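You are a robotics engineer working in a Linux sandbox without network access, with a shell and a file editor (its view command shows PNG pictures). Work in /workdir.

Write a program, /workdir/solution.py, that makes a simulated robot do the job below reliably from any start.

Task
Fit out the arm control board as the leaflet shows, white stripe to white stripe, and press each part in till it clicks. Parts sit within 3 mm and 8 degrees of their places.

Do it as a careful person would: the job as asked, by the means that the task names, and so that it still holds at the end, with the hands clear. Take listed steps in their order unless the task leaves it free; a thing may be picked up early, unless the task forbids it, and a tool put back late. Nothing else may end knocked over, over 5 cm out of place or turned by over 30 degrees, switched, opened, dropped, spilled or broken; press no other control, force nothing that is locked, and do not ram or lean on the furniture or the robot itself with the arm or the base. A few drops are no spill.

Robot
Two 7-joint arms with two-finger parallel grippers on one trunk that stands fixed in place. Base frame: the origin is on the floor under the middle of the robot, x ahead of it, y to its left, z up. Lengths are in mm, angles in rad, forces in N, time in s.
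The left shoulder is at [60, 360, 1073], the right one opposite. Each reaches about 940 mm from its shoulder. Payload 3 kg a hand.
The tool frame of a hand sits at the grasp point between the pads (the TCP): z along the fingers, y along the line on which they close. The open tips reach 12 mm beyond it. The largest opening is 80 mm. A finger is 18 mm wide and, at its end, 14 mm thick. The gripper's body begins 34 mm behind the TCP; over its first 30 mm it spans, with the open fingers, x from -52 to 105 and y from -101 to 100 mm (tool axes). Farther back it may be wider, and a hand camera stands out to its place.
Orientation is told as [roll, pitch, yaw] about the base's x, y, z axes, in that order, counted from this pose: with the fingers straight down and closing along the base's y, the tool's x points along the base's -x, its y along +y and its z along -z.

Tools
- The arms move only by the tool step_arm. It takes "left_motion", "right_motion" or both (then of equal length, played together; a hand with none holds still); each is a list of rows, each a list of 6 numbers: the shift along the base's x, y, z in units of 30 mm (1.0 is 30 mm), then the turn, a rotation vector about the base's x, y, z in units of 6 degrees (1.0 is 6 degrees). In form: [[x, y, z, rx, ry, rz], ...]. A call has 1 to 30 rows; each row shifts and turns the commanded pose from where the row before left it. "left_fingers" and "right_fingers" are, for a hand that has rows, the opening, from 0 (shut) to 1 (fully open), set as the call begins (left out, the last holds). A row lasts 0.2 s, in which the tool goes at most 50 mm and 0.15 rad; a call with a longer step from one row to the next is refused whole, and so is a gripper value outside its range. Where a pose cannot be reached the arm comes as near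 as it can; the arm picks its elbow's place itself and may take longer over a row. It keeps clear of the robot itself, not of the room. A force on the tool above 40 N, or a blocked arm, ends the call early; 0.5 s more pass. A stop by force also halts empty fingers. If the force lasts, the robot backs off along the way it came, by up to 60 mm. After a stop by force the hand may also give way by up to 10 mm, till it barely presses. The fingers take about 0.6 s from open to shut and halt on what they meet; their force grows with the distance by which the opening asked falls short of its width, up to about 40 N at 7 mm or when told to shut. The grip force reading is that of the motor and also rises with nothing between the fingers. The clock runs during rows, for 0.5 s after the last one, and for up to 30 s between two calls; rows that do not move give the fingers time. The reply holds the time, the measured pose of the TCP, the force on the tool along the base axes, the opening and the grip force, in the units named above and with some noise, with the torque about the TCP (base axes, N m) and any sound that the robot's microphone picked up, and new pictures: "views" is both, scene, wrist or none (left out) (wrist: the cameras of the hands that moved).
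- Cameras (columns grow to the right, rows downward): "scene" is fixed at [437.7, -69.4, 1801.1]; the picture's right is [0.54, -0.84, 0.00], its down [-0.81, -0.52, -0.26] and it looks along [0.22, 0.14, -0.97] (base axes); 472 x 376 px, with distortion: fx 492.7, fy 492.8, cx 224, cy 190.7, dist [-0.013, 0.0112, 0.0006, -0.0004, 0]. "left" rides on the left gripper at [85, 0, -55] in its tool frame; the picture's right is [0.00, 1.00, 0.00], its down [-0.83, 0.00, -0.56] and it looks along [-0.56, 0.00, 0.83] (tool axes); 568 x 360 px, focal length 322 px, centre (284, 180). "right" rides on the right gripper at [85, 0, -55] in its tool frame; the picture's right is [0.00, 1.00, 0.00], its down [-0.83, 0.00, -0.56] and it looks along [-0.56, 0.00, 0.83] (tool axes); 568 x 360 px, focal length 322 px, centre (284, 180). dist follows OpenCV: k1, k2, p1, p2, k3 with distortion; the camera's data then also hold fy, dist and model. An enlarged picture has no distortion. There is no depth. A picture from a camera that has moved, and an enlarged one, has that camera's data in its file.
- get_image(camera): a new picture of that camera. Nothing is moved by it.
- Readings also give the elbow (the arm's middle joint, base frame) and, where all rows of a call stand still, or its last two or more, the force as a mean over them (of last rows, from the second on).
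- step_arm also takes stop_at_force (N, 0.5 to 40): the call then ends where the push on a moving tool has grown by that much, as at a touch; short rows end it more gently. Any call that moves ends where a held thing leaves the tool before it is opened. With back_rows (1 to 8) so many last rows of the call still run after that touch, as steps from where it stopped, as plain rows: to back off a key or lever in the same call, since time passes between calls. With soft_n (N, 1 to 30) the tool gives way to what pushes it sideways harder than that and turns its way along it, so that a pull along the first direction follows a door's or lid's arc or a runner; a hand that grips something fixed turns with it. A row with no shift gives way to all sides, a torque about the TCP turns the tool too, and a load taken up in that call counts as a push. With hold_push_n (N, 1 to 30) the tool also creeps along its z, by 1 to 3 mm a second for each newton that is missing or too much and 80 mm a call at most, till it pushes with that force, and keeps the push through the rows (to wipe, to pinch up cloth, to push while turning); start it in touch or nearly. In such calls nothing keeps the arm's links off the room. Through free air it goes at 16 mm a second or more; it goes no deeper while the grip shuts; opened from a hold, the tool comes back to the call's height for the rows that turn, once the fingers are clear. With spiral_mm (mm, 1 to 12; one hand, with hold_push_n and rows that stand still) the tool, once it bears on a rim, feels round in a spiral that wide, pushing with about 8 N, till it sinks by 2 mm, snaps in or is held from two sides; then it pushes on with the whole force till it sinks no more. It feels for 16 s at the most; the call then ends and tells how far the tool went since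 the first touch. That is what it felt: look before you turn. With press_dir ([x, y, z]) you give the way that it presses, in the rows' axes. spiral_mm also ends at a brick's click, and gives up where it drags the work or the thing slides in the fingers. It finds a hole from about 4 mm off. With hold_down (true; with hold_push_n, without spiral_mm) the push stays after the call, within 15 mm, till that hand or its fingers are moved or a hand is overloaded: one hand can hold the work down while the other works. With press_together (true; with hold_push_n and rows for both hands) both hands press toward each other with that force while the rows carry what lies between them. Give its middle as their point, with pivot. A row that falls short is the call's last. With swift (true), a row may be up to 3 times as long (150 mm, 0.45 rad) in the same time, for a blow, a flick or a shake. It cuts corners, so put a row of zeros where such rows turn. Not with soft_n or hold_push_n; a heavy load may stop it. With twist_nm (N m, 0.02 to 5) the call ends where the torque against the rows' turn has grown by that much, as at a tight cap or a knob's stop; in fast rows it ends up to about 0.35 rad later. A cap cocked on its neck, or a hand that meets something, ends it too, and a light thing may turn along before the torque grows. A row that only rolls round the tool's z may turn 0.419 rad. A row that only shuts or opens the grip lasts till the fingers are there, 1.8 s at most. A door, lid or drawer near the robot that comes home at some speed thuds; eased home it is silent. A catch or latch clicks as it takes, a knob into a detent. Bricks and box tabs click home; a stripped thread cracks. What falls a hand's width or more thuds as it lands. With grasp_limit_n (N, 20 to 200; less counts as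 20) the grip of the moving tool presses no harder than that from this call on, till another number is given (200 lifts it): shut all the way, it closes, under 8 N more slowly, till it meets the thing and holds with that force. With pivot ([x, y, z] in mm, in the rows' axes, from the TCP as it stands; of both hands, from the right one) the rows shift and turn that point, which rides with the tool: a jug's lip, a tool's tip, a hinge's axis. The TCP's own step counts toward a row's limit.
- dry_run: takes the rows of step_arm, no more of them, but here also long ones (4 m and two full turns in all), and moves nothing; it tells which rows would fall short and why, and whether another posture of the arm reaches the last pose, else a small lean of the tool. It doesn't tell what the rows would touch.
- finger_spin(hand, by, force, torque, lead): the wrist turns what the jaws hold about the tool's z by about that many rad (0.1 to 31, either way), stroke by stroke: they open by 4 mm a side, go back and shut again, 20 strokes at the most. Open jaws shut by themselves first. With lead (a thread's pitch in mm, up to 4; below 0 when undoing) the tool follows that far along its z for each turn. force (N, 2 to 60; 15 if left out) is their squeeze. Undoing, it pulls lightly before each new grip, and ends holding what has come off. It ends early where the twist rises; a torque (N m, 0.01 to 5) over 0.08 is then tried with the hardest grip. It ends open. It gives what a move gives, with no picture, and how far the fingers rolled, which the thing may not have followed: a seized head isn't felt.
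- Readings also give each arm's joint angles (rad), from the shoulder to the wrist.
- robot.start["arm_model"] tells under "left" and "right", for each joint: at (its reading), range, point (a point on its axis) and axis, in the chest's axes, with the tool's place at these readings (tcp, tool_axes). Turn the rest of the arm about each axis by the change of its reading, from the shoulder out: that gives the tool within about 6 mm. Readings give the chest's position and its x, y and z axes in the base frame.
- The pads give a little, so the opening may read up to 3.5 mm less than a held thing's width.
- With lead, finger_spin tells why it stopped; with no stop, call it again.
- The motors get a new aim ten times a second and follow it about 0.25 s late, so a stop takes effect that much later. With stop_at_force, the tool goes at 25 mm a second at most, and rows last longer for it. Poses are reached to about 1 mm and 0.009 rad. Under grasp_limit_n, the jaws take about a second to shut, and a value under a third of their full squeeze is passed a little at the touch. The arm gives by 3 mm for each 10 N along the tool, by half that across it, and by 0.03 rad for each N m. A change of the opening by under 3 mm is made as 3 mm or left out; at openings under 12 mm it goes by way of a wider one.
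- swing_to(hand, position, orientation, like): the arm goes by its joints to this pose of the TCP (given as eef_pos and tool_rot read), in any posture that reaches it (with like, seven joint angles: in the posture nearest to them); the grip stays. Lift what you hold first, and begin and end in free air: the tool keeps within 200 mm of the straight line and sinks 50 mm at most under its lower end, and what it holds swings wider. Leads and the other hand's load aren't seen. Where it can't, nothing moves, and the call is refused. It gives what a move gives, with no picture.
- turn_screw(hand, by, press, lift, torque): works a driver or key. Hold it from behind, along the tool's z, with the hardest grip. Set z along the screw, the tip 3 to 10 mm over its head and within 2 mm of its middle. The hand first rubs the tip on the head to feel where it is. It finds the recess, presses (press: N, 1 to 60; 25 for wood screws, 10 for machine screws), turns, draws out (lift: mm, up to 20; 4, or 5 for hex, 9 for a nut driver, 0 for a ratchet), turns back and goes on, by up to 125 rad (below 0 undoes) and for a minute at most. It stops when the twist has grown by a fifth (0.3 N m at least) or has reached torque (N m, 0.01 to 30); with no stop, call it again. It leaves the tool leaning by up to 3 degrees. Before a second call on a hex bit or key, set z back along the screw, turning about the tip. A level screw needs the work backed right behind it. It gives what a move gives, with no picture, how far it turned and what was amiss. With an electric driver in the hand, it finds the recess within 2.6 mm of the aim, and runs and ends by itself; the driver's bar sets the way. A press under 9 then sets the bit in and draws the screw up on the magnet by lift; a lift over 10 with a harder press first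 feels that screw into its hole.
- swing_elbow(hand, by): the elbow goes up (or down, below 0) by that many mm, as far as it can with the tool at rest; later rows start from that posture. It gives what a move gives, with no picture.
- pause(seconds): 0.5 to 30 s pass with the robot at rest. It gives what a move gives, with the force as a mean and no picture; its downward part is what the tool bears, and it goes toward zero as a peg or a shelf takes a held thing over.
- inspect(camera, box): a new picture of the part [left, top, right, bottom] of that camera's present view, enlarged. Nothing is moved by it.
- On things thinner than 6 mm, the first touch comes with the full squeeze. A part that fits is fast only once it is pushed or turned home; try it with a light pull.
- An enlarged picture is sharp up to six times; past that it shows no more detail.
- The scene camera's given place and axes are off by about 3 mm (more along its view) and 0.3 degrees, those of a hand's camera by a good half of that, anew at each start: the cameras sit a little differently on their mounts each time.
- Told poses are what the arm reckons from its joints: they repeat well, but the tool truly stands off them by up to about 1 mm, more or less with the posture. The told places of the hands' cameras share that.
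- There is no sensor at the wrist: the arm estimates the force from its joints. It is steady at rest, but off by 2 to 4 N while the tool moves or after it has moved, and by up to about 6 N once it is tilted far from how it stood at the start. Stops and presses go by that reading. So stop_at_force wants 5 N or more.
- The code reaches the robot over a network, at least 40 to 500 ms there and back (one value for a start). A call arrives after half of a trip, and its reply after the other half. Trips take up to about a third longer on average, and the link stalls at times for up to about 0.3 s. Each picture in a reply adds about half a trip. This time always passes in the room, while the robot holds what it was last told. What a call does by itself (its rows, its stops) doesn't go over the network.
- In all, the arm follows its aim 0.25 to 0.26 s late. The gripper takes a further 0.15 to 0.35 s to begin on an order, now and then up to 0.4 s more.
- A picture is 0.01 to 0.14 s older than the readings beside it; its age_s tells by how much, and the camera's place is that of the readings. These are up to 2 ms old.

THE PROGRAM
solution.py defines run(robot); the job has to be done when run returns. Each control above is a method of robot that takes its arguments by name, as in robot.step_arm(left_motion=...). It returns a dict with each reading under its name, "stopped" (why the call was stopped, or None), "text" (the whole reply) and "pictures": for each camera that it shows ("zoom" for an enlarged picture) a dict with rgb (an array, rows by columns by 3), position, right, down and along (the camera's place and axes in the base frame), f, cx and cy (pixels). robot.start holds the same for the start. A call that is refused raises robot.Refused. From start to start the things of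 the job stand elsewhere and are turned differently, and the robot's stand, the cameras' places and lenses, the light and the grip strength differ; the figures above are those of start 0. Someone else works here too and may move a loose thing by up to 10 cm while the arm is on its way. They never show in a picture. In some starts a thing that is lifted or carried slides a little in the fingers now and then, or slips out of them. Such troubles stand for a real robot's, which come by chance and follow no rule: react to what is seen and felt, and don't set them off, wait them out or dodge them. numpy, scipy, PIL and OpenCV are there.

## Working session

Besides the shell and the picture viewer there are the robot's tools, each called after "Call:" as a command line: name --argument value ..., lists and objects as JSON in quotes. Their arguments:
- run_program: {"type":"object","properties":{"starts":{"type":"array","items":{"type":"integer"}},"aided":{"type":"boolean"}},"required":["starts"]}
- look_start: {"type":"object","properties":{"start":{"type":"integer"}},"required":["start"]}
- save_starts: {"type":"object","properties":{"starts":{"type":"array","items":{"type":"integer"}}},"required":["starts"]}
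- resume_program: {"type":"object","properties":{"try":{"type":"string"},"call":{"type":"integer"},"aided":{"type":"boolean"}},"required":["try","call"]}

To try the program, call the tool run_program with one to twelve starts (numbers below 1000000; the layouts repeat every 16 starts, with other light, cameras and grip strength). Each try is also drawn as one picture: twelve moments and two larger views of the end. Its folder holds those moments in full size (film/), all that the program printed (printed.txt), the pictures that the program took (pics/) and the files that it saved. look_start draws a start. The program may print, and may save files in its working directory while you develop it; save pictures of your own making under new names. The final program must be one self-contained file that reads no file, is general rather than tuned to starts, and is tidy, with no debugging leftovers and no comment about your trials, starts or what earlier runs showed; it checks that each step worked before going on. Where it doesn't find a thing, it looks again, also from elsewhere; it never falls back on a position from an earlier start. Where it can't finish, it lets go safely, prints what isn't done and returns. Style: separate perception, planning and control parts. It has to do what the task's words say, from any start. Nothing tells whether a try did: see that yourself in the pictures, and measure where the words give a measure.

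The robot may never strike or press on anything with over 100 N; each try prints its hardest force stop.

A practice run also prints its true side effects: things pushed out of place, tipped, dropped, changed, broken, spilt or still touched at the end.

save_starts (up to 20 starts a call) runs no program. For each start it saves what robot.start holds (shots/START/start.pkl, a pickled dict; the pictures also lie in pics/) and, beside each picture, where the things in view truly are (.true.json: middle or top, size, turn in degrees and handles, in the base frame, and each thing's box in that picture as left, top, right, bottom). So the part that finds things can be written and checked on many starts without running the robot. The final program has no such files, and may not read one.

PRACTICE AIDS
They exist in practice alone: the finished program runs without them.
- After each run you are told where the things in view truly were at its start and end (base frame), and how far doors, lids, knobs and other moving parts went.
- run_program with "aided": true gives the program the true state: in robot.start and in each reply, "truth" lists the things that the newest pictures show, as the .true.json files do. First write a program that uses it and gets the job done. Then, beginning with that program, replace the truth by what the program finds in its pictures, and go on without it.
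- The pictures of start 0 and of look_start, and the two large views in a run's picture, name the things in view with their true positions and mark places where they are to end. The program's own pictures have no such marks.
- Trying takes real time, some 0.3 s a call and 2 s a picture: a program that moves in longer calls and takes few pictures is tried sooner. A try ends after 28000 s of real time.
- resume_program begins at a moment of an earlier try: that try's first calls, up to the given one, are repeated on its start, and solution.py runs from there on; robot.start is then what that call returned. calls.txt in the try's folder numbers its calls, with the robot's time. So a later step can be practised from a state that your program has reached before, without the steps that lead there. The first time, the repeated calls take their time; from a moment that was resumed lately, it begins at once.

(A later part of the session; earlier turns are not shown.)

```bash
cd /workdir; ls; ls src; cat src/65_scout.py
```

```text
data
dev
pics
runs
shots
solution.py
src
start0
tab.py
tmp
00_head.py
10_geom.py
20_solid.py
25_kit.py
27_hand.py
30_see.py
35_recognise.py
37_find.py
40_bench.py
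50_route.py
55_grasp.py
57_plan.py
60_arm.py
65_scout.py
70_handle.py
80_job.py


ABOVE = np.vstack([UP, directions(range(0, 360, 45), (80,))])
SLANTED = directions(range(0, 360, 30), (48, 60))


def span_of(kind):
    return 140 if kind is FAN else 95


class Scout:
    """Looks at the bench with the hand cameras and keeps the record of it true."""

    def __init__(self, arms, bench):
        self.arms, self.bench = arms, bench

    def prepare(self):
        """Tunes both cameras, and finds the board and the leaflet that stands behind it."""
        views = []
        for arm in self.arms[::-1]:
            arm.other.park()
            self.tune(arm)
            for azimuth in (180, 70 * arm.sign):
                if arm.face(self.bench.board[:3, 3], directions(azimuth + np.array([0, -25, 25]), (60, 70)), 230):
                    views.append(arm.picture())
                    views[-1].screens = [arm.body, arm.other.body]
            fitted = fit(BOARD, self.bench.board, views, (10, 4, 1.5), (10, 10, 10, 0.02, 0.02, 3), slack=0.7)
            say('board', fitted.pose[:3, 3], np.degrees(rotvec(fitted.pose[:3, :3])), fitted.support, fitted.shifts.ravel())  #DBG
            if fitted.support < 0.3:
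                raise Trouble("the board could not be measured")
            self.bench.board = fitted.pose
        for distance, aside in ((380, 0), (430, 60), (340, -60)):
            arm = self.aim(apply(self.bench.board, (265, aside, 111)), directions((180, 165, 195), (30, 40)), distance)
            self.bench.leaflet = arm and find_leaflet(arm.picture(), self.bench.board)
            if self.bench.leaflet is not None:
                break

    def tune(self, arm):
        """Gets a camera's colours and place right, and the board's rough pose if it is not known yet."""
        calibrated = False
        for x, y in ((600, 0), (620, 120), (620, -120), (520, 0), (720, 0)):
            target = np.array([x, y, 750.0]) if self.bench.board is None else self.bench.board[:3, 3] + (x - 640, y, 0)
            if not arm.face(target, ABOVE, 400):
                continue
            view = arm.picture()
            gains = white_balance(view.rgb)
            if gains is None:
                continue
            arm.gains = view.gains = gains
            calibrated = calibrated or arm.calibrate()
            if self.bench.board is None:
                self.bench.board = find_board(view)
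                say('rough board', self.bench.board is not None and self.bench.board[:3, 3])  #DBG
            if calibrated and self.bench.board is not None:
                return
        if self.bench.board is None:
            raise Trouble("the board was not found")

    def aim(self, target, sides, distance, merits=0.0):
        """The arm whose camera now looks at a target; None if neither can."""
        for arm in sorted(self.arms, key=lambda arm: np.linalg.norm((arm.tool[:3, 3] - target)[:2])):
            if not arm.held and len(plan_viewpoints(arm, target, sides, distance, self.bench.obstacles())):
                arm.other.park()
                if arm.face(target, sides, distance, merits):
                    return arm
        return None

    def inspect(self, point, span=95):
        """Looks at a point from above and from the sides till it is plain what lies there, and records that."""
        views, part = [], None
        for sides in (ABOVE, SLANTED, SLANTED, SLANTED, SLANTED):
            around_it = point + 9 * directions(range(0, 360, 45), (0,))
            merits = 4 * openness(around_it, sides, self.bench.screens() + self.bench.bodies())
            merits += 4 * novelty(point, sides, [view.eye for view in views]) if views else sides[:, 2] // 1
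            arm = self.aim(point, sides, 210, merits)
            if arm is None:
                continue
            views.append(arm.picture(point, span).among(self.bench.bodies()))
            if len(views) < 2:
                continue
            part = self.bench.identify(views, point)
            show('inspect', part, views, point)  #DBG
            if part and span < span_of(part.kind) and part.likeness > 0.45:
                return self.inspect(part.middle, span_of(part.kind))
            if part is None or part.certain or len(views) == 4 or part.score < 60 * len(views):
                break
            point = part.middle
        if part is None or not part.plausible:
            return None
        part = self.bench.rested(part)
        others = [other for other in self.bench.loose if np.linalg.norm(other.middle - part.middle) > 7]
        self.bench.loose = others + [part]
        return part

    def comb(self, middle, half_size, sides=ABOVE):
        """Looks over an area, given on the board's axes: forgets the parts that left it and records new ones."""
        bench = self.bench
        arm = self.aim(apply(bench.board, (*middle, MAT_TOP)), sides, 390, sides[:, 2] // 1)
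        if arm is None:
            return
        counts = np.ceil(np.divide(half_size, (75, 105)))
        tiles = {}
        for cell in itertools.product(*(np.arange(1 - count, count, 2) / count for count in counts)):
            centre = tuple(middle + np.multiply(cell, half_size))
            tiles[centre] = arm.picture(apply(bench.board, (*centre, MAT_TOP)), 180)
        for part, view in itertools.product(bench.loose, tiles.values()):
            if part in bench.loose and is_gone(part, view.among(bench.bodies([part]))):
                say('gone', part.kind.name, part.middle)  #DBG
                bench.loose.remove(part)
        tried, half_tile = [], np.divide(half_size, counts) + 22
        for keen, (centre, view) in itertools.product((False, True), tiles.items()):
            while self.follow_up(view, centre, half_tile, 0.15 if bench.missing() else 0.3, tried, keen):
                pass

    def follow_up(self, view, middle, half_size, least, tried, keen=False):
        """Inspects the strongest spot not yet tried at which a view shows something unknown; tells if there was one."""
        sought = self.bench.missing() if keen else ()
        spots = strange_spots(view.among(self.bench.bodies()), self.bench.board, middle, half_size, sought)
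        spots = [(strength, point) for strength, point in spots
                 if strength > least and all(np.linalg.norm(point - other) > 12 for other in tried)]
        if spots:
            tried.append(max(spots, key=lambda spot: spot[0])[1])
            say('spot', keen, max(spot[0] for spot in spots), tried[-1])  #DBG
            self.inspect(tried[-1])
        return bool(spots)

    def review(self):
        """Looks over the whole board; gives the fitted parts that are no longer on it."""
        bench, middle = self.bench, self.bench.board[:3, 3]
        arm = self.aim(middle, ABOVE, 280, ABOVE[:, 2] // 1)
        view = arm and arm.picture(middle, 240)
        return [part for part in bench.fitted if view and is_gone(part, view.among(bench.bodies([part])))]

    def track(self, part):
        """Finds a part that is not on the record, where it was last or else around there."""
        found = self.inspect(part.middle, span_of(part.kind))
        if found is None or found.kind is not part.kind:
            self.survey([part.kind], part.middle)

    def survey(self, kinds=KINDS, near=None, rounds=3):
        """Searches, first near a point if one is given, till all the parts of these kinds are known."""
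        areas = [((-45, 180 * side), (215, 195), sides) for sides in
                 [ABOVE, directions((165, 180, 195), (62,)), directions((60, 90, 270, 300), (65,))][:rounds]
                 for side in (1, -1)]
        if near is not None:
            areas.insert(0, (apply(inverse(self.bench.board), near)[:2], (140, 140), ABOVE))
        for area in areas:
            if not set(kinds) & set(self.bench.missing()):
                return
            self.comb(*area)
```

```bash
cd /workdir; cat src/80_job.py; cat src/60_arm.py
```

```text
# ======================================================================================
# The job
# ======================================================================================

class Job:
    """Fills the seats one by one; each move is chosen from what the hands hold and what lies where."""

    # Moves for one try at a seat, and the effort after which a held part is laid down for a fresh grasp.
    MOVES, PATIENCE = 24, 9

    def __init__(self, robot):
        self.bench = Bench()
        self.arms = [Arm(robot, side, self.bench) for side in ("left", "right")]
        self.arms[0].other, self.arms[1].other = self.arms[::-1]
        self.scout = Scout(self.arms, self.bench)
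        self.handler = Handler(self.arms, self.bench, self.scout)
        self.open_seats = [seat for step in STEPS for seat in step]
        self.failures, self.trying, self.aside, self.effort = [], None, False, 0

    def work(self):
        self.scout.prepare()
        self.scout.survey(rounds=2)
        for step in STEPS:
            for seat in step + step:
                if seat in self.open_seats and self.fill(seat):
                    self.open_seats.remove(seat)
            if any(seat in self.open_seats for seat in step):
                return
        for part in self.scout.review():
            print(f"Not done: a {part.kind.name} has left its socket")

    def fill(self, seat):
        """Tells whether the seat could be filled."""
        self.failures = []
        for _ in range(self.MOVES):
            self.trying = None
            checkpoint(self)  #DBG
            try:
                if self.advance(seat):
                    return True
            except Trouble as trouble:
                print(f"{seat}: {trouble}")
                if isinstance(trouble, DeadEnd):
                    break
                if self.trying is not None:
                    self.failures.append(self.trying)
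                self.effort += 2
            self.effort += 1
        return False

    def advance(self, seat):
        """Makes the next move toward filling a seat; tells whether it is filled."""
        holder = next((arm for arm in self.arms if arm.held), None)
        if holder is None:
            self.fetch(seat)
            return False
        if holder.reading["stopped"]:
            holder.shut()
        self.handler.check_hold(holder)
        if holder.held.kind is seat.kind and not self.aside and self.effort <= self.PATIENCE:
            home = plan_press(holder, seat, self.bench, self.failures)
            if home is not None:
                self.trying = inverse(holder.held.pose)
                say('INSERT', holder.side, str(seat))  #DBG
                return self.handler.insert(holder, seat, home)
            takes = plan_presses(holder.other, seat, self.bench, self.failures)
            plan = plan_pass(holder, holder.other, grasp_of(holder), takes, self.bench)
            if plan:
                self.trying = plan.take.tools
                say('PASS', holder.side, plan.cost, plan.station[:3, 3])  #DBG
                self.handler.hand_over(holder, plan, takes)
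                return False
        say('PUT DOWN', holder.side)  #DBG
        self.handler.put_down(holder)
        return False

    def fetch(self, seat):
        if not any(part.kind is seat.kind for part in self.bench.loose):
            self.scout.survey([seat.kind])
        plan = plan_next_pick(seat, self.arms, self.bench, self.failures)
        if plan is None:
            self.bench.loose.clear()
            self.scout.survey()
            raise DeadEnd("no such part could be found and grasped")
        self.trying, self.aside, self.effort = plan.grasp.tools, plan.aside, 0
        say('PICK', plan.arm.side, plan.part.kind.name, plan.part.middle, 'cost', plan.cost, 'aside' * plan.aside, 'area', plan.grasp.area, 'lean', lean(plan.part.pose @ plan.grasp.tools))  #DBG
        self.handler.pick(plan)

    def finish(self):
        """Lays down what is still held, takes the hands away and tells what is not done."""
        for arm in self.arms:
            if arm.held:
                with suppress(Trouble):
                    self.handler.let_go(arm)
        _final(self)  #DBG
        for arm in self.arms:
            with suppress(Trouble):
                arm.park()
        for seat in self.open_seats:
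            print(f"Not done: {seat}")


def run(robot):
    job = Job(robot)
    try:
        job.work()
    except (Trouble, robot.Refused) as trouble:
        print(f"Stopped: {trouble}")
    finally:
        job.finish()


# ======================================================================================
# Control
# ======================================================================================

class Trouble(Exception):
    """A step did not work out."""


class DeadEnd(Trouble):
    """A step that it is no use to try again as things lie."""


def camera_pose(picture):
    axes = np.array([picture["right"], picture["down"], picture["along"]]).T
    return pose(picture["position"], Rotation.from_matrix(axes).as_matrix())


class Arm:
    """One arm with its gripper and camera."""

    def __init__(self, robot, side, bench):
        self.robot, self.side, self.bench, self.sign = robot, side, bench, 1 if side == "left" else -1
        self.reading = robot.start
        chest = pose(robot.start["chest position"], np.array(robot.start["chest axes"]).T)
        self.chain = Chain(robot.start["arm_model"][side], chest)
        self.aim = self.tool
        self.rest = pose((520, 700 * self.sign, 1010), DOWNWARD)
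        self.lens = robot.start["pictures"][side]
        self.mount = self.told_mount = inverse(self.tool) @ camera_pose(self.lens)
        self.gains = np.ones(3, np.float32)
        self.held = None
        self.other = None
        self.clicked = False

    @property
    def tool(self):
        rotation = Rotation.from_euler("xyz", self.reading[self.side + "_tool_rot"]).as_matrix()
        return pose(self.reading[self.side + "_eef_pos"], rotation @ DOWNWARD)

    @property
    def joints(self):
        return np.array(self.reading[self.side + "_joint angles"])

    @property
    def opening(self):
        return self.reading[self.side + "_gripper_width"]

    @property
    def force(self):
        return np.array(self.reading[self.side + "_contact_force"])

    @property
    def boxes(self):
        """The hand with what it holds, in the tool frame."""
        return Boxes.join([hand_boxes(self.opening)] + ([self.held.boxes] if self.held else []))

    @property
    def body(self):
        """The hand as it hides things; pads that hold something are taken a little nearer together."""
        return hand_shape(round(self.opening - (1.4 if self.held else 0))), self.tool

    def obstacles(self):
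        other = self.other
        other_arm = arm_boxes(other, other.tool[None], other.joints[None], other.boxes)[0]
        return Boxes.join([self.bench.obstacles(), other_arm])

    def command(self, control, **options):
        try:
            self.reading = self.other.reading = control(**options)
        except self.robot.Refused as refusal:
            raise Trouble(f"a move was refused: {refusal}") from None
        self.clicked |= any(line.startswith("heard") and ("snap" in line or "click" in line)
                            for line in self.reading["text"].splitlines())

    def motion(self, poses):
        """The rows of a call that lead from the present aim through these poses."""
        steps = np.concatenate([self.aim[None], poses])
        turns = np.degrees(rotvec(steps[1:, :3, :3] @ np.swapaxes(steps[:-1, :3, :3], 1, 2)))
        return {self.side + "_motion": np.hstack([np.diff(steps[:, :3, 3], axis=0) / 30, turns / 6]).tolist()}

    def can_follow(self, poses):
        """Whether the robot expects to get through rows of poses without meeting itself or a joint's limit."""
        every = int(np.ceil(len(poses) / MOST_ROWS))
        with suppress(self.robot.Refused):
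            return "fall short" not in self.robot.dry_run(**self.motion(poses[::-every][::-1]))["text"]
        return False

    def play(self, poses, opening=None, rest=0, **options):
        """Moves through rows of poses; tells whether all of them ran."""
        poses = np.concatenate([poses, np.repeat(poses[-1:], rest, 0)])
        if opening is not None:
            options[self.side + "_fingers"] = float(np.clip(opening / WIDEST, 0, 1))
        for first in range(0, len(poses), MOST_ROWS):
            rows = poses[first:first + MOST_ROWS]
            self.command(self.robot.step_arm, **self.motion(rows), **options)
            distance, angle = difference(self.tool, rows[-1])
            astray = distance > 15 + np.linalg.norm(self.force) or angle > 4
            if astray or self.reading["stopped"] or "out of reach" in self.reading["text"]:
                say('short', self.side, distance, angle, self.joints, self.tool[:3, 3])  #DBG
                self.aim = self.tool
                return False
            self.aim = rows[-1]
        return True

    def move(self, goal, shift=ROW_SHIFT, **options):
        return self.play(line(self.aim, goal, shift), **options)

    def settle(self, goal, tolerance=0.5, tries=4):
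        """Steers the measured pose onto a goal in free air."""
        for _ in range(tries):
            tool = self.tool
            distance, angle = difference(tool, goal)
            if distance < tolerance and angle < 0.6:
                break
            gain = 1.0 if distance > 1.5 else 0.7
            spin = from_rotvec(rotvec(goal[:3, :3] @ tool[:3, :3].T) * (1.0 if angle > 0.6 else 0.3))
            if not self.move(pose(self.aim[:3, 3] + gain * (goal - tool)[:3, 3], spin @ self.aim[:3, :3]), 15, rest=1):
                raise Trouble("the hand was stopped")

    def drive(self, goal, avoid=()):
        """Goes to a pose by a free way; tells whether it got there."""
        for _ in range(2):
            if difference(self.tool, self.aim)[0] > 1.3:
                self.aim = self.tool
            routes = plan_routes(self, goal, Boxes.join([self.obstacles(), *avoid]))
            rows = next(filter(self.can_follow, routes), None)
            if rows is None:
                say('no route', self.side, self.tool[:3, 3], goal[:3, 3], self.joints)  #DBG
                return False
            if self.play(rows, rest=1):
                return True
            if self.reading["stopped"]:
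                raise Trouble("the arm was stopped on its way")
        return False

    def travel(self, goal, avoid=()):
        """Goes to a pose, by way of the rest pose if the arm's posture bars the direct ways."""
        if self.drive(goal, avoid):
            return True
        if difference(self.tool, self.rest)[0] < 10 or self.chain.solve(goal[None])[1][0] < 0:
            return False
        self.park()
        return self.drive(goal, avoid)

    def park(self):
        """Takes the hand up and out to its own side, with the arm in its usual posture."""
        if difference(self.tool, self.rest)[0] > 10 and not self.drive(self.rest):
            self.move(backed(self.aim, 30), 10, stop_at_force=12)
            x, _, z = self.aim[:3, 3]
            self.move(shifted(self.aim, UP * max(1060 - z, 0)), 10, stop_at_force=12)
            self.move(shifted(self.aim, (min(560 - x, 0), 0, 0)), 10, stop_at_force=12)
        usual = self.chain.solve(self.rest[None])[0][0]
        if np.abs(self.joints - usual).max() > 0.6:
            say('swing', self.side, self.joints, self.tool[:3, 3])  #DBG
            with suppress(Trouble):
                self.command(self.robot.swing_to, hand=self.side, position=self.rest[:3, 3].tolist(),
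                             orientation=[0, 0, 0], like=usual.tolist())
            self.aim = self.tool
            say('swung', self.joints, self.tool[:3, 3])  #DBG

    def face(self, target, sides, distance, merits=0.0, avoid=()):
        """Brings the camera to look at a target from one of these sides; tells whether it could."""
        tools = plan_viewpoints(self, target, sides, distance, Boxes.join([self.obstacles(), *avoid]), merits)
        return any(self.travel(tool, avoid) for tool in tools[:5])

    def open(self, opening):
        opening = min(max(opening, LEAST_OPENING), WIDEST)
        if abs(opening - self.opening) > 0.7:
            self.play(self.aim[None], opening, rest=1)

    def shut(self, **options):
        self.play(self.aim[None], 0, rest=1, **options)

    def approach(self, goal, force=8.0):
        """Goes straight to a goal, slowly at the end, till a touch; gives the distance that was left."""
        tool = self.tool
        goal_aim = pose((goal + self.aim - tool)[:3, 3], goal[:3, :3] @ tool[:3, :3].T @ self.aim[:3, :3])
        distance = difference(self.aim, goal_aim)[0]
        near = blend(self.aim, goal_aim, [max(1 - 8 / max(distance, 1), 0)])[0]
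        self.play(np.concatenate([line(self.aim, near, 4.5), line(near, goal_aim, 1.0)]), rest=1, stop_at_force=force)
        return difference(self.tool, goal)[0]

    def picture(self, target=None, span=None):
        """A view, enlarged so that its height takes in the span around a target."""
        if target is None:
            picture = self.robot.get_image(camera=self.side)["pictures"][self.side]
        else:
            local = apply(inverse(self.tool @ self.mount), target)
            size = np.array(self.lens["rgb"].shape[1::-1])
            half = size / 2 * np.clip(span * self.lens["f"] / local[2] / size[1], 1 / 6, 1)
            centre = np.array([self.lens["cx"], self.lens["cy"]]) + self.lens["f"] * local[:2] / local[2]
            centre = np.clip(centre, half, size - half)
            box = [int(round(edge)) for edge in (*(centre - half), *(centre + half))]
            picture = self.robot.inspect(camera=self.side, box=box)["pictures"]["zoom"]
        camera = camera_pose(picture) @ inverse(self.told_mount) @ self.mount
        screens = [self.body, self.other.body] + self.bench.screens()
        return View(picture, camera, self.gains, screens, self.bench.ground())

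    def calibrate(self):
        """Finds how the camera truly sits on the hand, from the open fingers; tells whether it could."""
        views = [self.picture(apply(self.tool, (0, y, 0)), 36) for y in pair(45)]
        for view in views:
            view.camera, view.screens = inverse(self.tool) @ view.camera, []
        fitted = fit(finger_shape(80), np.eye(4), views, (7, 3, 1.2, 0.6), (2, 2, 3, 0.15, 0.15, 0.15), slack=0.02)
        say('calibrate', self.side, fitted.pose[:3, 3], fitted.support)  #DBG
        if fitted.support > 0.45:
            self.mount = inverse(fitted.pose) @ self.mount
        return fitted.support > 0.45
```

```bash
cd /workdir; cat src/37_find.py src/35_recognise.py
```

```text
def find_board(view):
    """Rough pose of the circuit board, as the green oblong in a view from above; None if there is none."""
    step = 3.0
    x, y = np.meshgrid(np.arange(350, 900, step), np.arange(-330, 330, step), indexing="ij")
    ticks = np.arange(-52, 53) * step
    best = (0.45, None)
    for height, yaw in itertools.product(range(700, 821, 20), range(-20, 21, 4)):
        points = np.stack([x, y, np.full(x.shape, height)], -1)
        tint = tint_of(view.sample(points, step))
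        green = ((tint[..., 0] < -0.09) & (tint[..., 1] < -0.03) & view.shows(points)).astype(np.float32)
        along, across = np.abs(np.stack(np.meshgrid(ticks, ticks, indexing="ij"), -1) @ turn("z", yaw)[:2, :2]).T
        inside, rim = (along.T < 70) & (across.T < 105), (along.T < 85) & (across.T < 120)
        kernel = inside / inside.sum() - (rim & ~inside) / (rim & ~inside).sum()
        score = cv2.filter2D(green, -1, kernel.astype(np.float32), borderType=cv2.BORDER_CONSTANT)
        if score.max() > best[0]:
            best = score.max(), pose(points.reshape(-1, 3)[score.argmax()], turn("z", yaw))
    return best[1]


def find_leaflet(view, board):
    """Pose of the leaflet behind the board, by its dark drawings; None if they are not seen."""
    step = 5.0
    y, z = np.meshgrid(np.arange(-400, 401, step), np.arange(0, 300, step))
    cells = np.stack([0 * y, y, z], -1)
    card = np.abs(y[0]) <= 205
    dark = sum((np.abs(y - a) < w / 2) & (np.abs(z - b) < h / 2) for a, b, w, h in DRAWINGS)[:, card].astype(np.float32)
    best = (0.33, None)
    for x, yaw in itertools.product(np.arange(110, 290, 4.0), np.arange(-24, 25, 2.0)):
        frame = board @ pose((x, 0, TABLE_TOP), turn("z", yaw) @ turn("y", LEAFLET_LEAN))
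        points = apply(frame, cells)
        grey = view.sample(points, step).max(2)
        score = cv2.matchTemplate(-grey, dark, cv2.TM_CCOEFF_NORMED)[0]
        if score.max() > best[0]:
            best = score.max(), frame @ pose((0, y[0, score.argmax()] + 205, 0))
    return best[1]


def mingled_colours():
    """For a surface of each colour, how readily other colours show on it: print, holes, shade."""
    table = np.eye(OTHER + 1, dtype=np.float32)
    table[LACQUER, [WHITE, BLACK, MOSS, GOLD, GREEN]] = 0.6, 0.4, 0.4, 0.2, 0.2
    table[FOAM, BLACK] = 0.15
    table[HOLLOW] = table[BLACK] + table[LACQUER]
    table[PRINT] = 0.6
    table[OTHER, [SILVER, BLACK, TABLE, LACQUER]] = 1, 1, 1, 0.5
    return table


MINGLED = mingled_colours()


class Patch:
    """A flat grid of points in a view; at each, the log odds of every colour against what is known to be there."""

    def __init__(self, view, frame, half_size, step):
        self.view, self.frame, self.step = view, frame, step
        across, down = np.meshgrid(*(np.arange(-n, n + 1) * step for n in np.round(np.divide(half_size, step))))
        self.points = apply(frame, np.stack([across, down, 0 * down], -1))
        self.rays = unit(self.points - view.eye)
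        depth, colour = view.cast(self.rays.reshape(-1, 3), view.screens + view.ground)
        self.depth = np.where(view.shows(self.points), depth.reshape(down.shape), 0)
        spread = 2 * round(1.8 / step) + 1
        expected = cv2.dilate(MINGLED[colour.reshape(down.shape)], np.ones((spread, spread)))
        self.suits = colour_table()[shade_of(view.sample(self.points, step))]
        self.odds = np.log((self.suits + 0.04) / ((self.suits * expected).max(2, keepdims=True) + 0.04))
        self.odds[self.depth < np.linalg.norm(self.points - view.eye, axis=2) - 30] = 0

    @staticmethod
    def facing(view, point, radius, step):
        sight = unit(point - view.eye)
        right = unit(np.cross(view.camera[:3, 1], sight))
        return Patch(view, pose(point, np.column_stack([right, np.cross(sight, right), sight])), (radius, radius), step)

    def favouring(self, bonus):
        """The patch with better odds for all colours: that brings out a part that lies on things of its own colours."""
        patch = copy.copy(self)
        patch.odds = self.odds + np.float32(bonus) * (self.depth > 0)[..., None]
        return patch

    def covered(self, shape, frame):
        """Rows, columns and colours of the grid points at which a shape at this pose would be seen."""
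        eye, sight = apply(inverse(frame), self.view.eye), apply(frame, shape.middle) - self.view.eye
        rows, columns = np.nonzero(self.rays @ sight > np.sqrt(max(sight @ sight - shape.radius ** 2, 0)))
        depth, colours, _ = shape.cast(eye, self.rays[rows, columns] @ frame[:3, :3])
        seen = depth < np.minimum(self.depth[rows, columns] + 1.5, 1e4)
        return rows[seen], columns[seen], colours[seen]


class Gallery:
    """Small pictures of a kind of part from all sides, one layer for each of its colours."""

    HALF, SHIFT, ROLLS, SIDES = 11, 8, 36, 300

    def __init__(self, shape):
        self.step = shape.radius / (self.HALF - 0.2)
        self.colours = np.unique(shape.colours[:-1])
        height, angle = np.linspace(-1, 1, 2 * self.SIDES + 1)[1::2], np.arange(self.SIDES) * np.pi * (3 - 5 ** 0.5)
        sights = np.column_stack([np.cos(angle), np.sin(angle), height / np.sqrt(1 - height ** 2)])
        sights = unit(sights)
        rights = unit(np.cross(sights, UP))
        self.axes = np.stack([rights, np.cross(sights, rights), sights], -1)
        ticks = np.arange(-self.HALF, self.HALF + 1)
        self.inside = np.hypot(*np.meshgrid(ticks, ticks)) <= self.HALF
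        cells = np.stack(np.meshgrid(ticks, ticks), -1)[self.inside]
        spots = (cells[:, None] + np.array([(-1, -3), (3, -1), (1, 3), (-3, 1)]) / 8).reshape(-1, 2) * self.step
        layers = []
        for axes in np.array_split(self.axes, 30):
            origins = shape.middle + spots @ np.swapaxes(axes[..., :2], 1, 2) - 100 * axes[:, None, :, 2]
            seen = shape.cast(origins.reshape(-1, 3), np.repeat(axes[..., 2], len(spots), 0))[1]
            layers.append((seen.reshape(len(axes), -1, 4, 1) == self.colours).mean(2, dtype=np.float32))
        self.pictures = np.concatenate(layers).reshape(self.SIDES, -1)
        self.area = self.pictures.sum(1).max()

    def bound(self, patch):
        """A score that no match in the patch exceeds."""
        near = np.linalg.norm(patch.points - patch.frame[:3, 3], axis=2) < (self.HALF + self.SHIFT) * self.step
        odds = np.sort(patch.odds[near][:, self.colours].max(1).clip(0))
        return odds[-int(self.area * (self.step / patch.step) ** 2):].sum() * patch.step ** 2

    def match(self, patch):
        """For each roll and side: the rotation of the part, its best score, and where its middle then appears."""
        odds = cv2.GaussianBlur(patch.odds[..., self.colours], (0, 0), 0.4 * self.step / patch.step)
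        ticks = np.arange(-self.HALF - self.SHIFT, self.HALF + self.SHIFT + 1)
        grid = np.stack(np.meshgrid(ticks, ticks), -1) * self.step
        shifts = grid[self.HALF:-self.HALF, self.HALF:-self.HALF]
        tried = np.linalg.norm(shifts, axis=2) <= (self.SHIFT + 0.01) * self.step
        rows, columns = (a[:, None] + b for a, b in zip(np.nonzero(tried), np.nonzero(self.inside)))
        windows = rows * len(ticks) + columns
        rolls = turn("z", np.arange(self.ROLLS) * 360 / self.ROLLS)
        scores, places = [], []
        for roll in rolls:
            pixels = (grid @ roll[:2, :2].T / patch.step + len(odds) // 2).astype(np.float32)
            turned = cv2.remap(odds, pixels, None, cv2.INTER_LINEAR).reshape(len(ticks) ** 2, -1)
            table = turned.take(windows, 0).reshape(len(windows), -1) @ self.pictures.T
            scores.append(table.max(0) * self.step ** 2)
            places.append(apply(patch.frame, shifts[tried][table.argmax(0)] @ roll[:, :2].T))
        rotations = (patch.frame[:3, :3] @ rolls)[:, None] @ np.swapaxes(self.axes, 1, 2)
        return rotations, np.array(scores), np.array(places)

    def nearest(self, patch, rotations):
        """Roll and side under which a patch shows the part at each of these rotations."""
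        local = patch.frame[:3, :3].T @ rotations
        side = (local[..., 2, :] @ self.axes[..., 2].T).argmax(-1)
        right = (local @ self.axes[side][..., :1])[..., 0]
        roll = np.round(np.arctan2(right[..., 1], right[..., 0]) / (2 * np.pi) * self.ROLLS).astype(int)
        return roll % self.ROLLS, side


@cache
def gallery(kind):
    return Gallery(kind.shape)


def guesses(kind, patches, count=5):
    """Rough poses of a part in some patches, each with its score, best first."""
    matches = [gallery(kind).match(patch) for patch in patches]
    rotations = matches[0][0].reshape(-1, 3, 3)
    cells = [gallery(kind).nearest(patch, rotations) for patch in patches]
    total = sum(scores[cell] for (_, scores, _), cell in zip(matches, cells))
    found = []
    for _ in range(count):
        best = total.argmax()
        normal, pull = 0.002 * np.eye(3), 0.002 * patches[0].frame[:3, 3]
        for patch, (_, _, places), (roll, side) in zip(patches, matches, cells):
            ray = unit(places[roll[best], side[best]] - patch.view.eye)
            across = np.eye(3) - np.outer(ray, ray)
            normal, pull = normal + across, pull + across @ patch.view.eye
        middle = np.linalg.solve(normal, pull)
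        found.append((total[best], pose(middle - rotations[best] @ kind.shape.middle, rotations[best])))
        total[(rotations * rotations[best]).sum((1, 2)) > 1 + 2 * np.cos(np.radians(35))] = -np.inf
    return found


@dataclass(eq=False)
class Part:
    """A part with its pose; the rest tells how well the views bore that out, and how near another reading came."""
    kind: Kind
    pose: np.ndarray
    score: float = 0.0
    support: float = 0.0
    likeness: float = 0.0
    rival: float = 0.0
    views: list = field(default_factory=list)

    @property
    def middle(self):
        return apply(self.pose, self.kind.shape.middle)

    @property
    def boxes(self):
        return self.kind.boxes.placed(self.pose)

    @property
    def body(self):
        return self.kind.shape, self.pose

    @property
    def plausible(self):
        return self.support > 0.38 and self.likeness > 0.45 and self.score > 100 * len(self.views)

    @property
    def certain(self):
        return self.plausible and self.support > 0.5 and self.rival < 0.93

    def moved(self, frame):
        return replace(self, pose=frame @ self.pose)

    def agrees(self, other, distance=2.0, angle=15.0):
        """Whether another reading gives the same kind and about the same pose."""
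        poses = other.pose @ pose(rotation=turn("z", [0] if self.kind.keyed else [0, 180]))
        return (self.kind is other.kind and np.linalg.norm(self.middle - other.middle) < distance
                and min(difference(self.pose, frame)[1] for frame in poses) < angle)


def patches_of(kind, views, point):
    return [Patch.facing(view, point, *((90, 1.2) if kind is FAN else (44, 0.55))) for view in views]


def sinking(shape, frame, ground):
    """How deep a shape at this pose would reach into the ground."""
    corners = apply(frame, shape.corners)
    lowest = corners[corners[:, 2].argmin()]
    depths = [body.cast(apply(inverse(place), lowest + 40 * UP), -place[2:3, :3])[0][0] for body, place in ground]
    return max(40 - min(depths, default=40), 0)


def measure(kind, guess, patches, **options):
    """Fits a part to the edges in some patches, and scores it by edges and colours."""
    views = [patch.view for patch in patches]
    fitted = fit(kind.shape, guess, views, **options)
    score, area, alike = 6 * (fitted.found - 0.35 * fitted.asked), 0.0, 0.0
    for patch, shift in zip(patches, fitted.shifts):
        cells = patch.covered(kind.shape, shifted(fitted.pose, shift))
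        score += patch.odds[cells].sum() * patch.step ** 2
        alike += patch.suits[cells].sum() * patch.step ** 2
        area += len(cells[0]) * patch.step ** 2
    score -= 0.05 * abs(score) * max(sinking(kind.shape, fitted.pose, views[0].ground) - 1, 0)
    kept = [view.among([]) for view in views]
    return Part(kind, fitted.pose, score, fitted.support, alike / max(area, 1), views=kept)


def lookalikes(part, patches):
    """Poses in which a part looks much the same: turned over, or slid along a line of sight or by one pin."""
    kind, middle = part.kind, part.kind.shape.middle
    turns = [turn("x", 180)] + [turn(axis, 180) for axis in "yz" if kind.keyed]
    if kind is RELAY:
        turns, middle = turns + [turn("z", 90), turn("x", 90), turn("x", -90)], kind.boxes.centre[0]
    elif kind in (MOTOR_PLUG, RED_FUSE, BLUE_FUSE):
        turns += [turn("y", 90), turn("y", -90)]
    poses = [part.pose @ pose(middle - rotation @ middle, rotation) for rotation in turns]
    slides = [3.4 * patch.frame[:3, 2] for patch in patches[:2] if patches[1:]]
    if GOLD in kind.shape.colours:
        slides.append(2.54 * part.pose[:3, 1])
    return poses + [shifted(part.pose, way) for slide in slides for way in pair(slide)]


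def best_of(parts):
    return max(parts, key=lambda part: part.score, default=None)


def contest(parts, patches, **options):
    """The best of some readings and of their lookalikes; patches gives the patches for a kind."""
    for _ in range(3):
        best = best_of(parts)
        shown = patches(best.kind)
        parts = parts + [measure(best.kind, guess, shown, **options) for guess in [best.pose] + lookalikes(best, shown)]
        if best_of(parts).score < 1.03 * best.score:
            break
    best = best_of(parts)
    rivals = [part.score for part in parts if not best.agrees(part, 4.0)]
    return replace(best, rival=max(rivals, default=0) / max(best.score, 1))


def recognise(views, point, kinds, bonus=0.0, **options):
    """The part of one of these kinds that best explains the views around a point; None if none does."""
    sized = cache(lambda large: patches_of(FAN if large else None, views, point))

    def patches(kind):
        return sized(kind is FAN)

    favoured = {kind: [patch.favouring(bonus) for patch in patches(kind)] for kind in kinds}
    bounds = {kind: sum(gallery(kind).bound(patch) for patch in favoured[kind]) for kind in kinds}
    rough = []
    for kind in sorted(kinds, key=bounds.get, reverse=True):
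        if bounds[kind] > max([100] + [0.9 * score for score, _, _ in rough]):
            rough += [(score, kind, guess) for score, guess in guesses(kind, favoured[kind])]
    rough = sorted(rough, key=lambda entry: -entry[0])[:8]
    parts = [measure(kind, guess, patches(kind), reaches=(*((8, 3.5) if kind is FAN else (3,)), 1.5, 0.8), **options)
             for score, kind, guess in rough if score > max(0.6 * rough[0][0], 50)]
    return contest(parts, patches, **options) if parts else None


def find_again(expected, views, slack):
    """A part that should be about where it is expected; another reading of it has to be clearly the better one."""
    kind = expected.kind
    patches = patches_of(kind, views, expected.middle)
    depth = 4 if views[1:] else 0.25
    options = dict(doubt=(4, 4, depth, 10, 10, 10), axes=patches[0].frame[:3, :3], slack=slack)
    part = measure(kind, expected.pose, patches, reaches=(4, 2, 1, 0.6), **options)
    rival = contest([part], lambda _: patches, **options)
    if rival.support < 0.5:
        rival = best_of([rival, recognise(views, expected.middle, [kind], **options) or rival])
    margin = 0.02 if rival.agrees(part, 8.0) else 0.12
    return rival if rival.score > part.score + margin * max(part.score, 1000) else part


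def is_gone(part, view):
    """Whether a view shows the bare bench where a part should lie."""
    if not view.shows(part.middle, 20):
        return False
    patch = Patch.facing(view, part.middle, part.kind.shape.radius + 2, 1.0)
    odds = patch.odds[patch.covered(*part.body)]
    return len(odds) > 50 and odds.mean() < -0.7


def strange_spots(view, board, middle, half_size, sought=()):
    """Points on the bench, with their strengths, where a view shows something that is not known to be there.

    The colours of the sought kinds count even where they might be mere print or shade.
    """
    patch = Patch(view, board @ pose((*middle, MAT_TOP + 11)), half_size, 1.2)
    local = apply(inverse(board), patch.points)
    on_bench = (local[..., 0] > -258) & (local[..., 0] < 175) & (np.abs(local[..., 1]) < 378)
    strange = patch.odds[..., BLACK:HOLLOW].max(2) > 1.7
    for kind in sought:
        strange |= patch.odds[..., kind.shape.colours[:-1]].max(2) > 0.55
    strange = cv2.morphologyEx((strange & on_bench).astype(np.uint8), cv2.MORPH_OPEN, np.ones((3, 3)))
    strength = cv2.GaussianBlur(strange.astype(np.float32), (0, 0), 5)
    peaks = (strength >= cv2.dilate(strength, np.ones((13, 13)))) & (strength > 0.1)
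    rays, plane = patch.rays[peaks], np.linalg.norm(patch.points[peaks] - view.eye, axis=1)
    depths = np.clip(patch.depth[peaks] + 9 / rays[:, 2], plane - 30, plane + 3)
    return list(zip(strength[peaks], view.eye + rays * depths[:, None]))


def registered(view, board):
    """The view with its camera shifted so that the board is seen where it is known to be."""
    view, screens = view.among([]), view.screens
    view.screens = [body for body in screens if body[0] is not BOARD]
    fitted = fit(BOARD, board, [view], reaches=(5.5, 2.5, 1.2, 0.7), doubt=(0.01,) * 6, slack=0.8, count=900)
    view.screens = screens
    if fitted.support > 0.3:
        view.camera = shifted(view.camera, -fitted.shifts[0])
    return view
```

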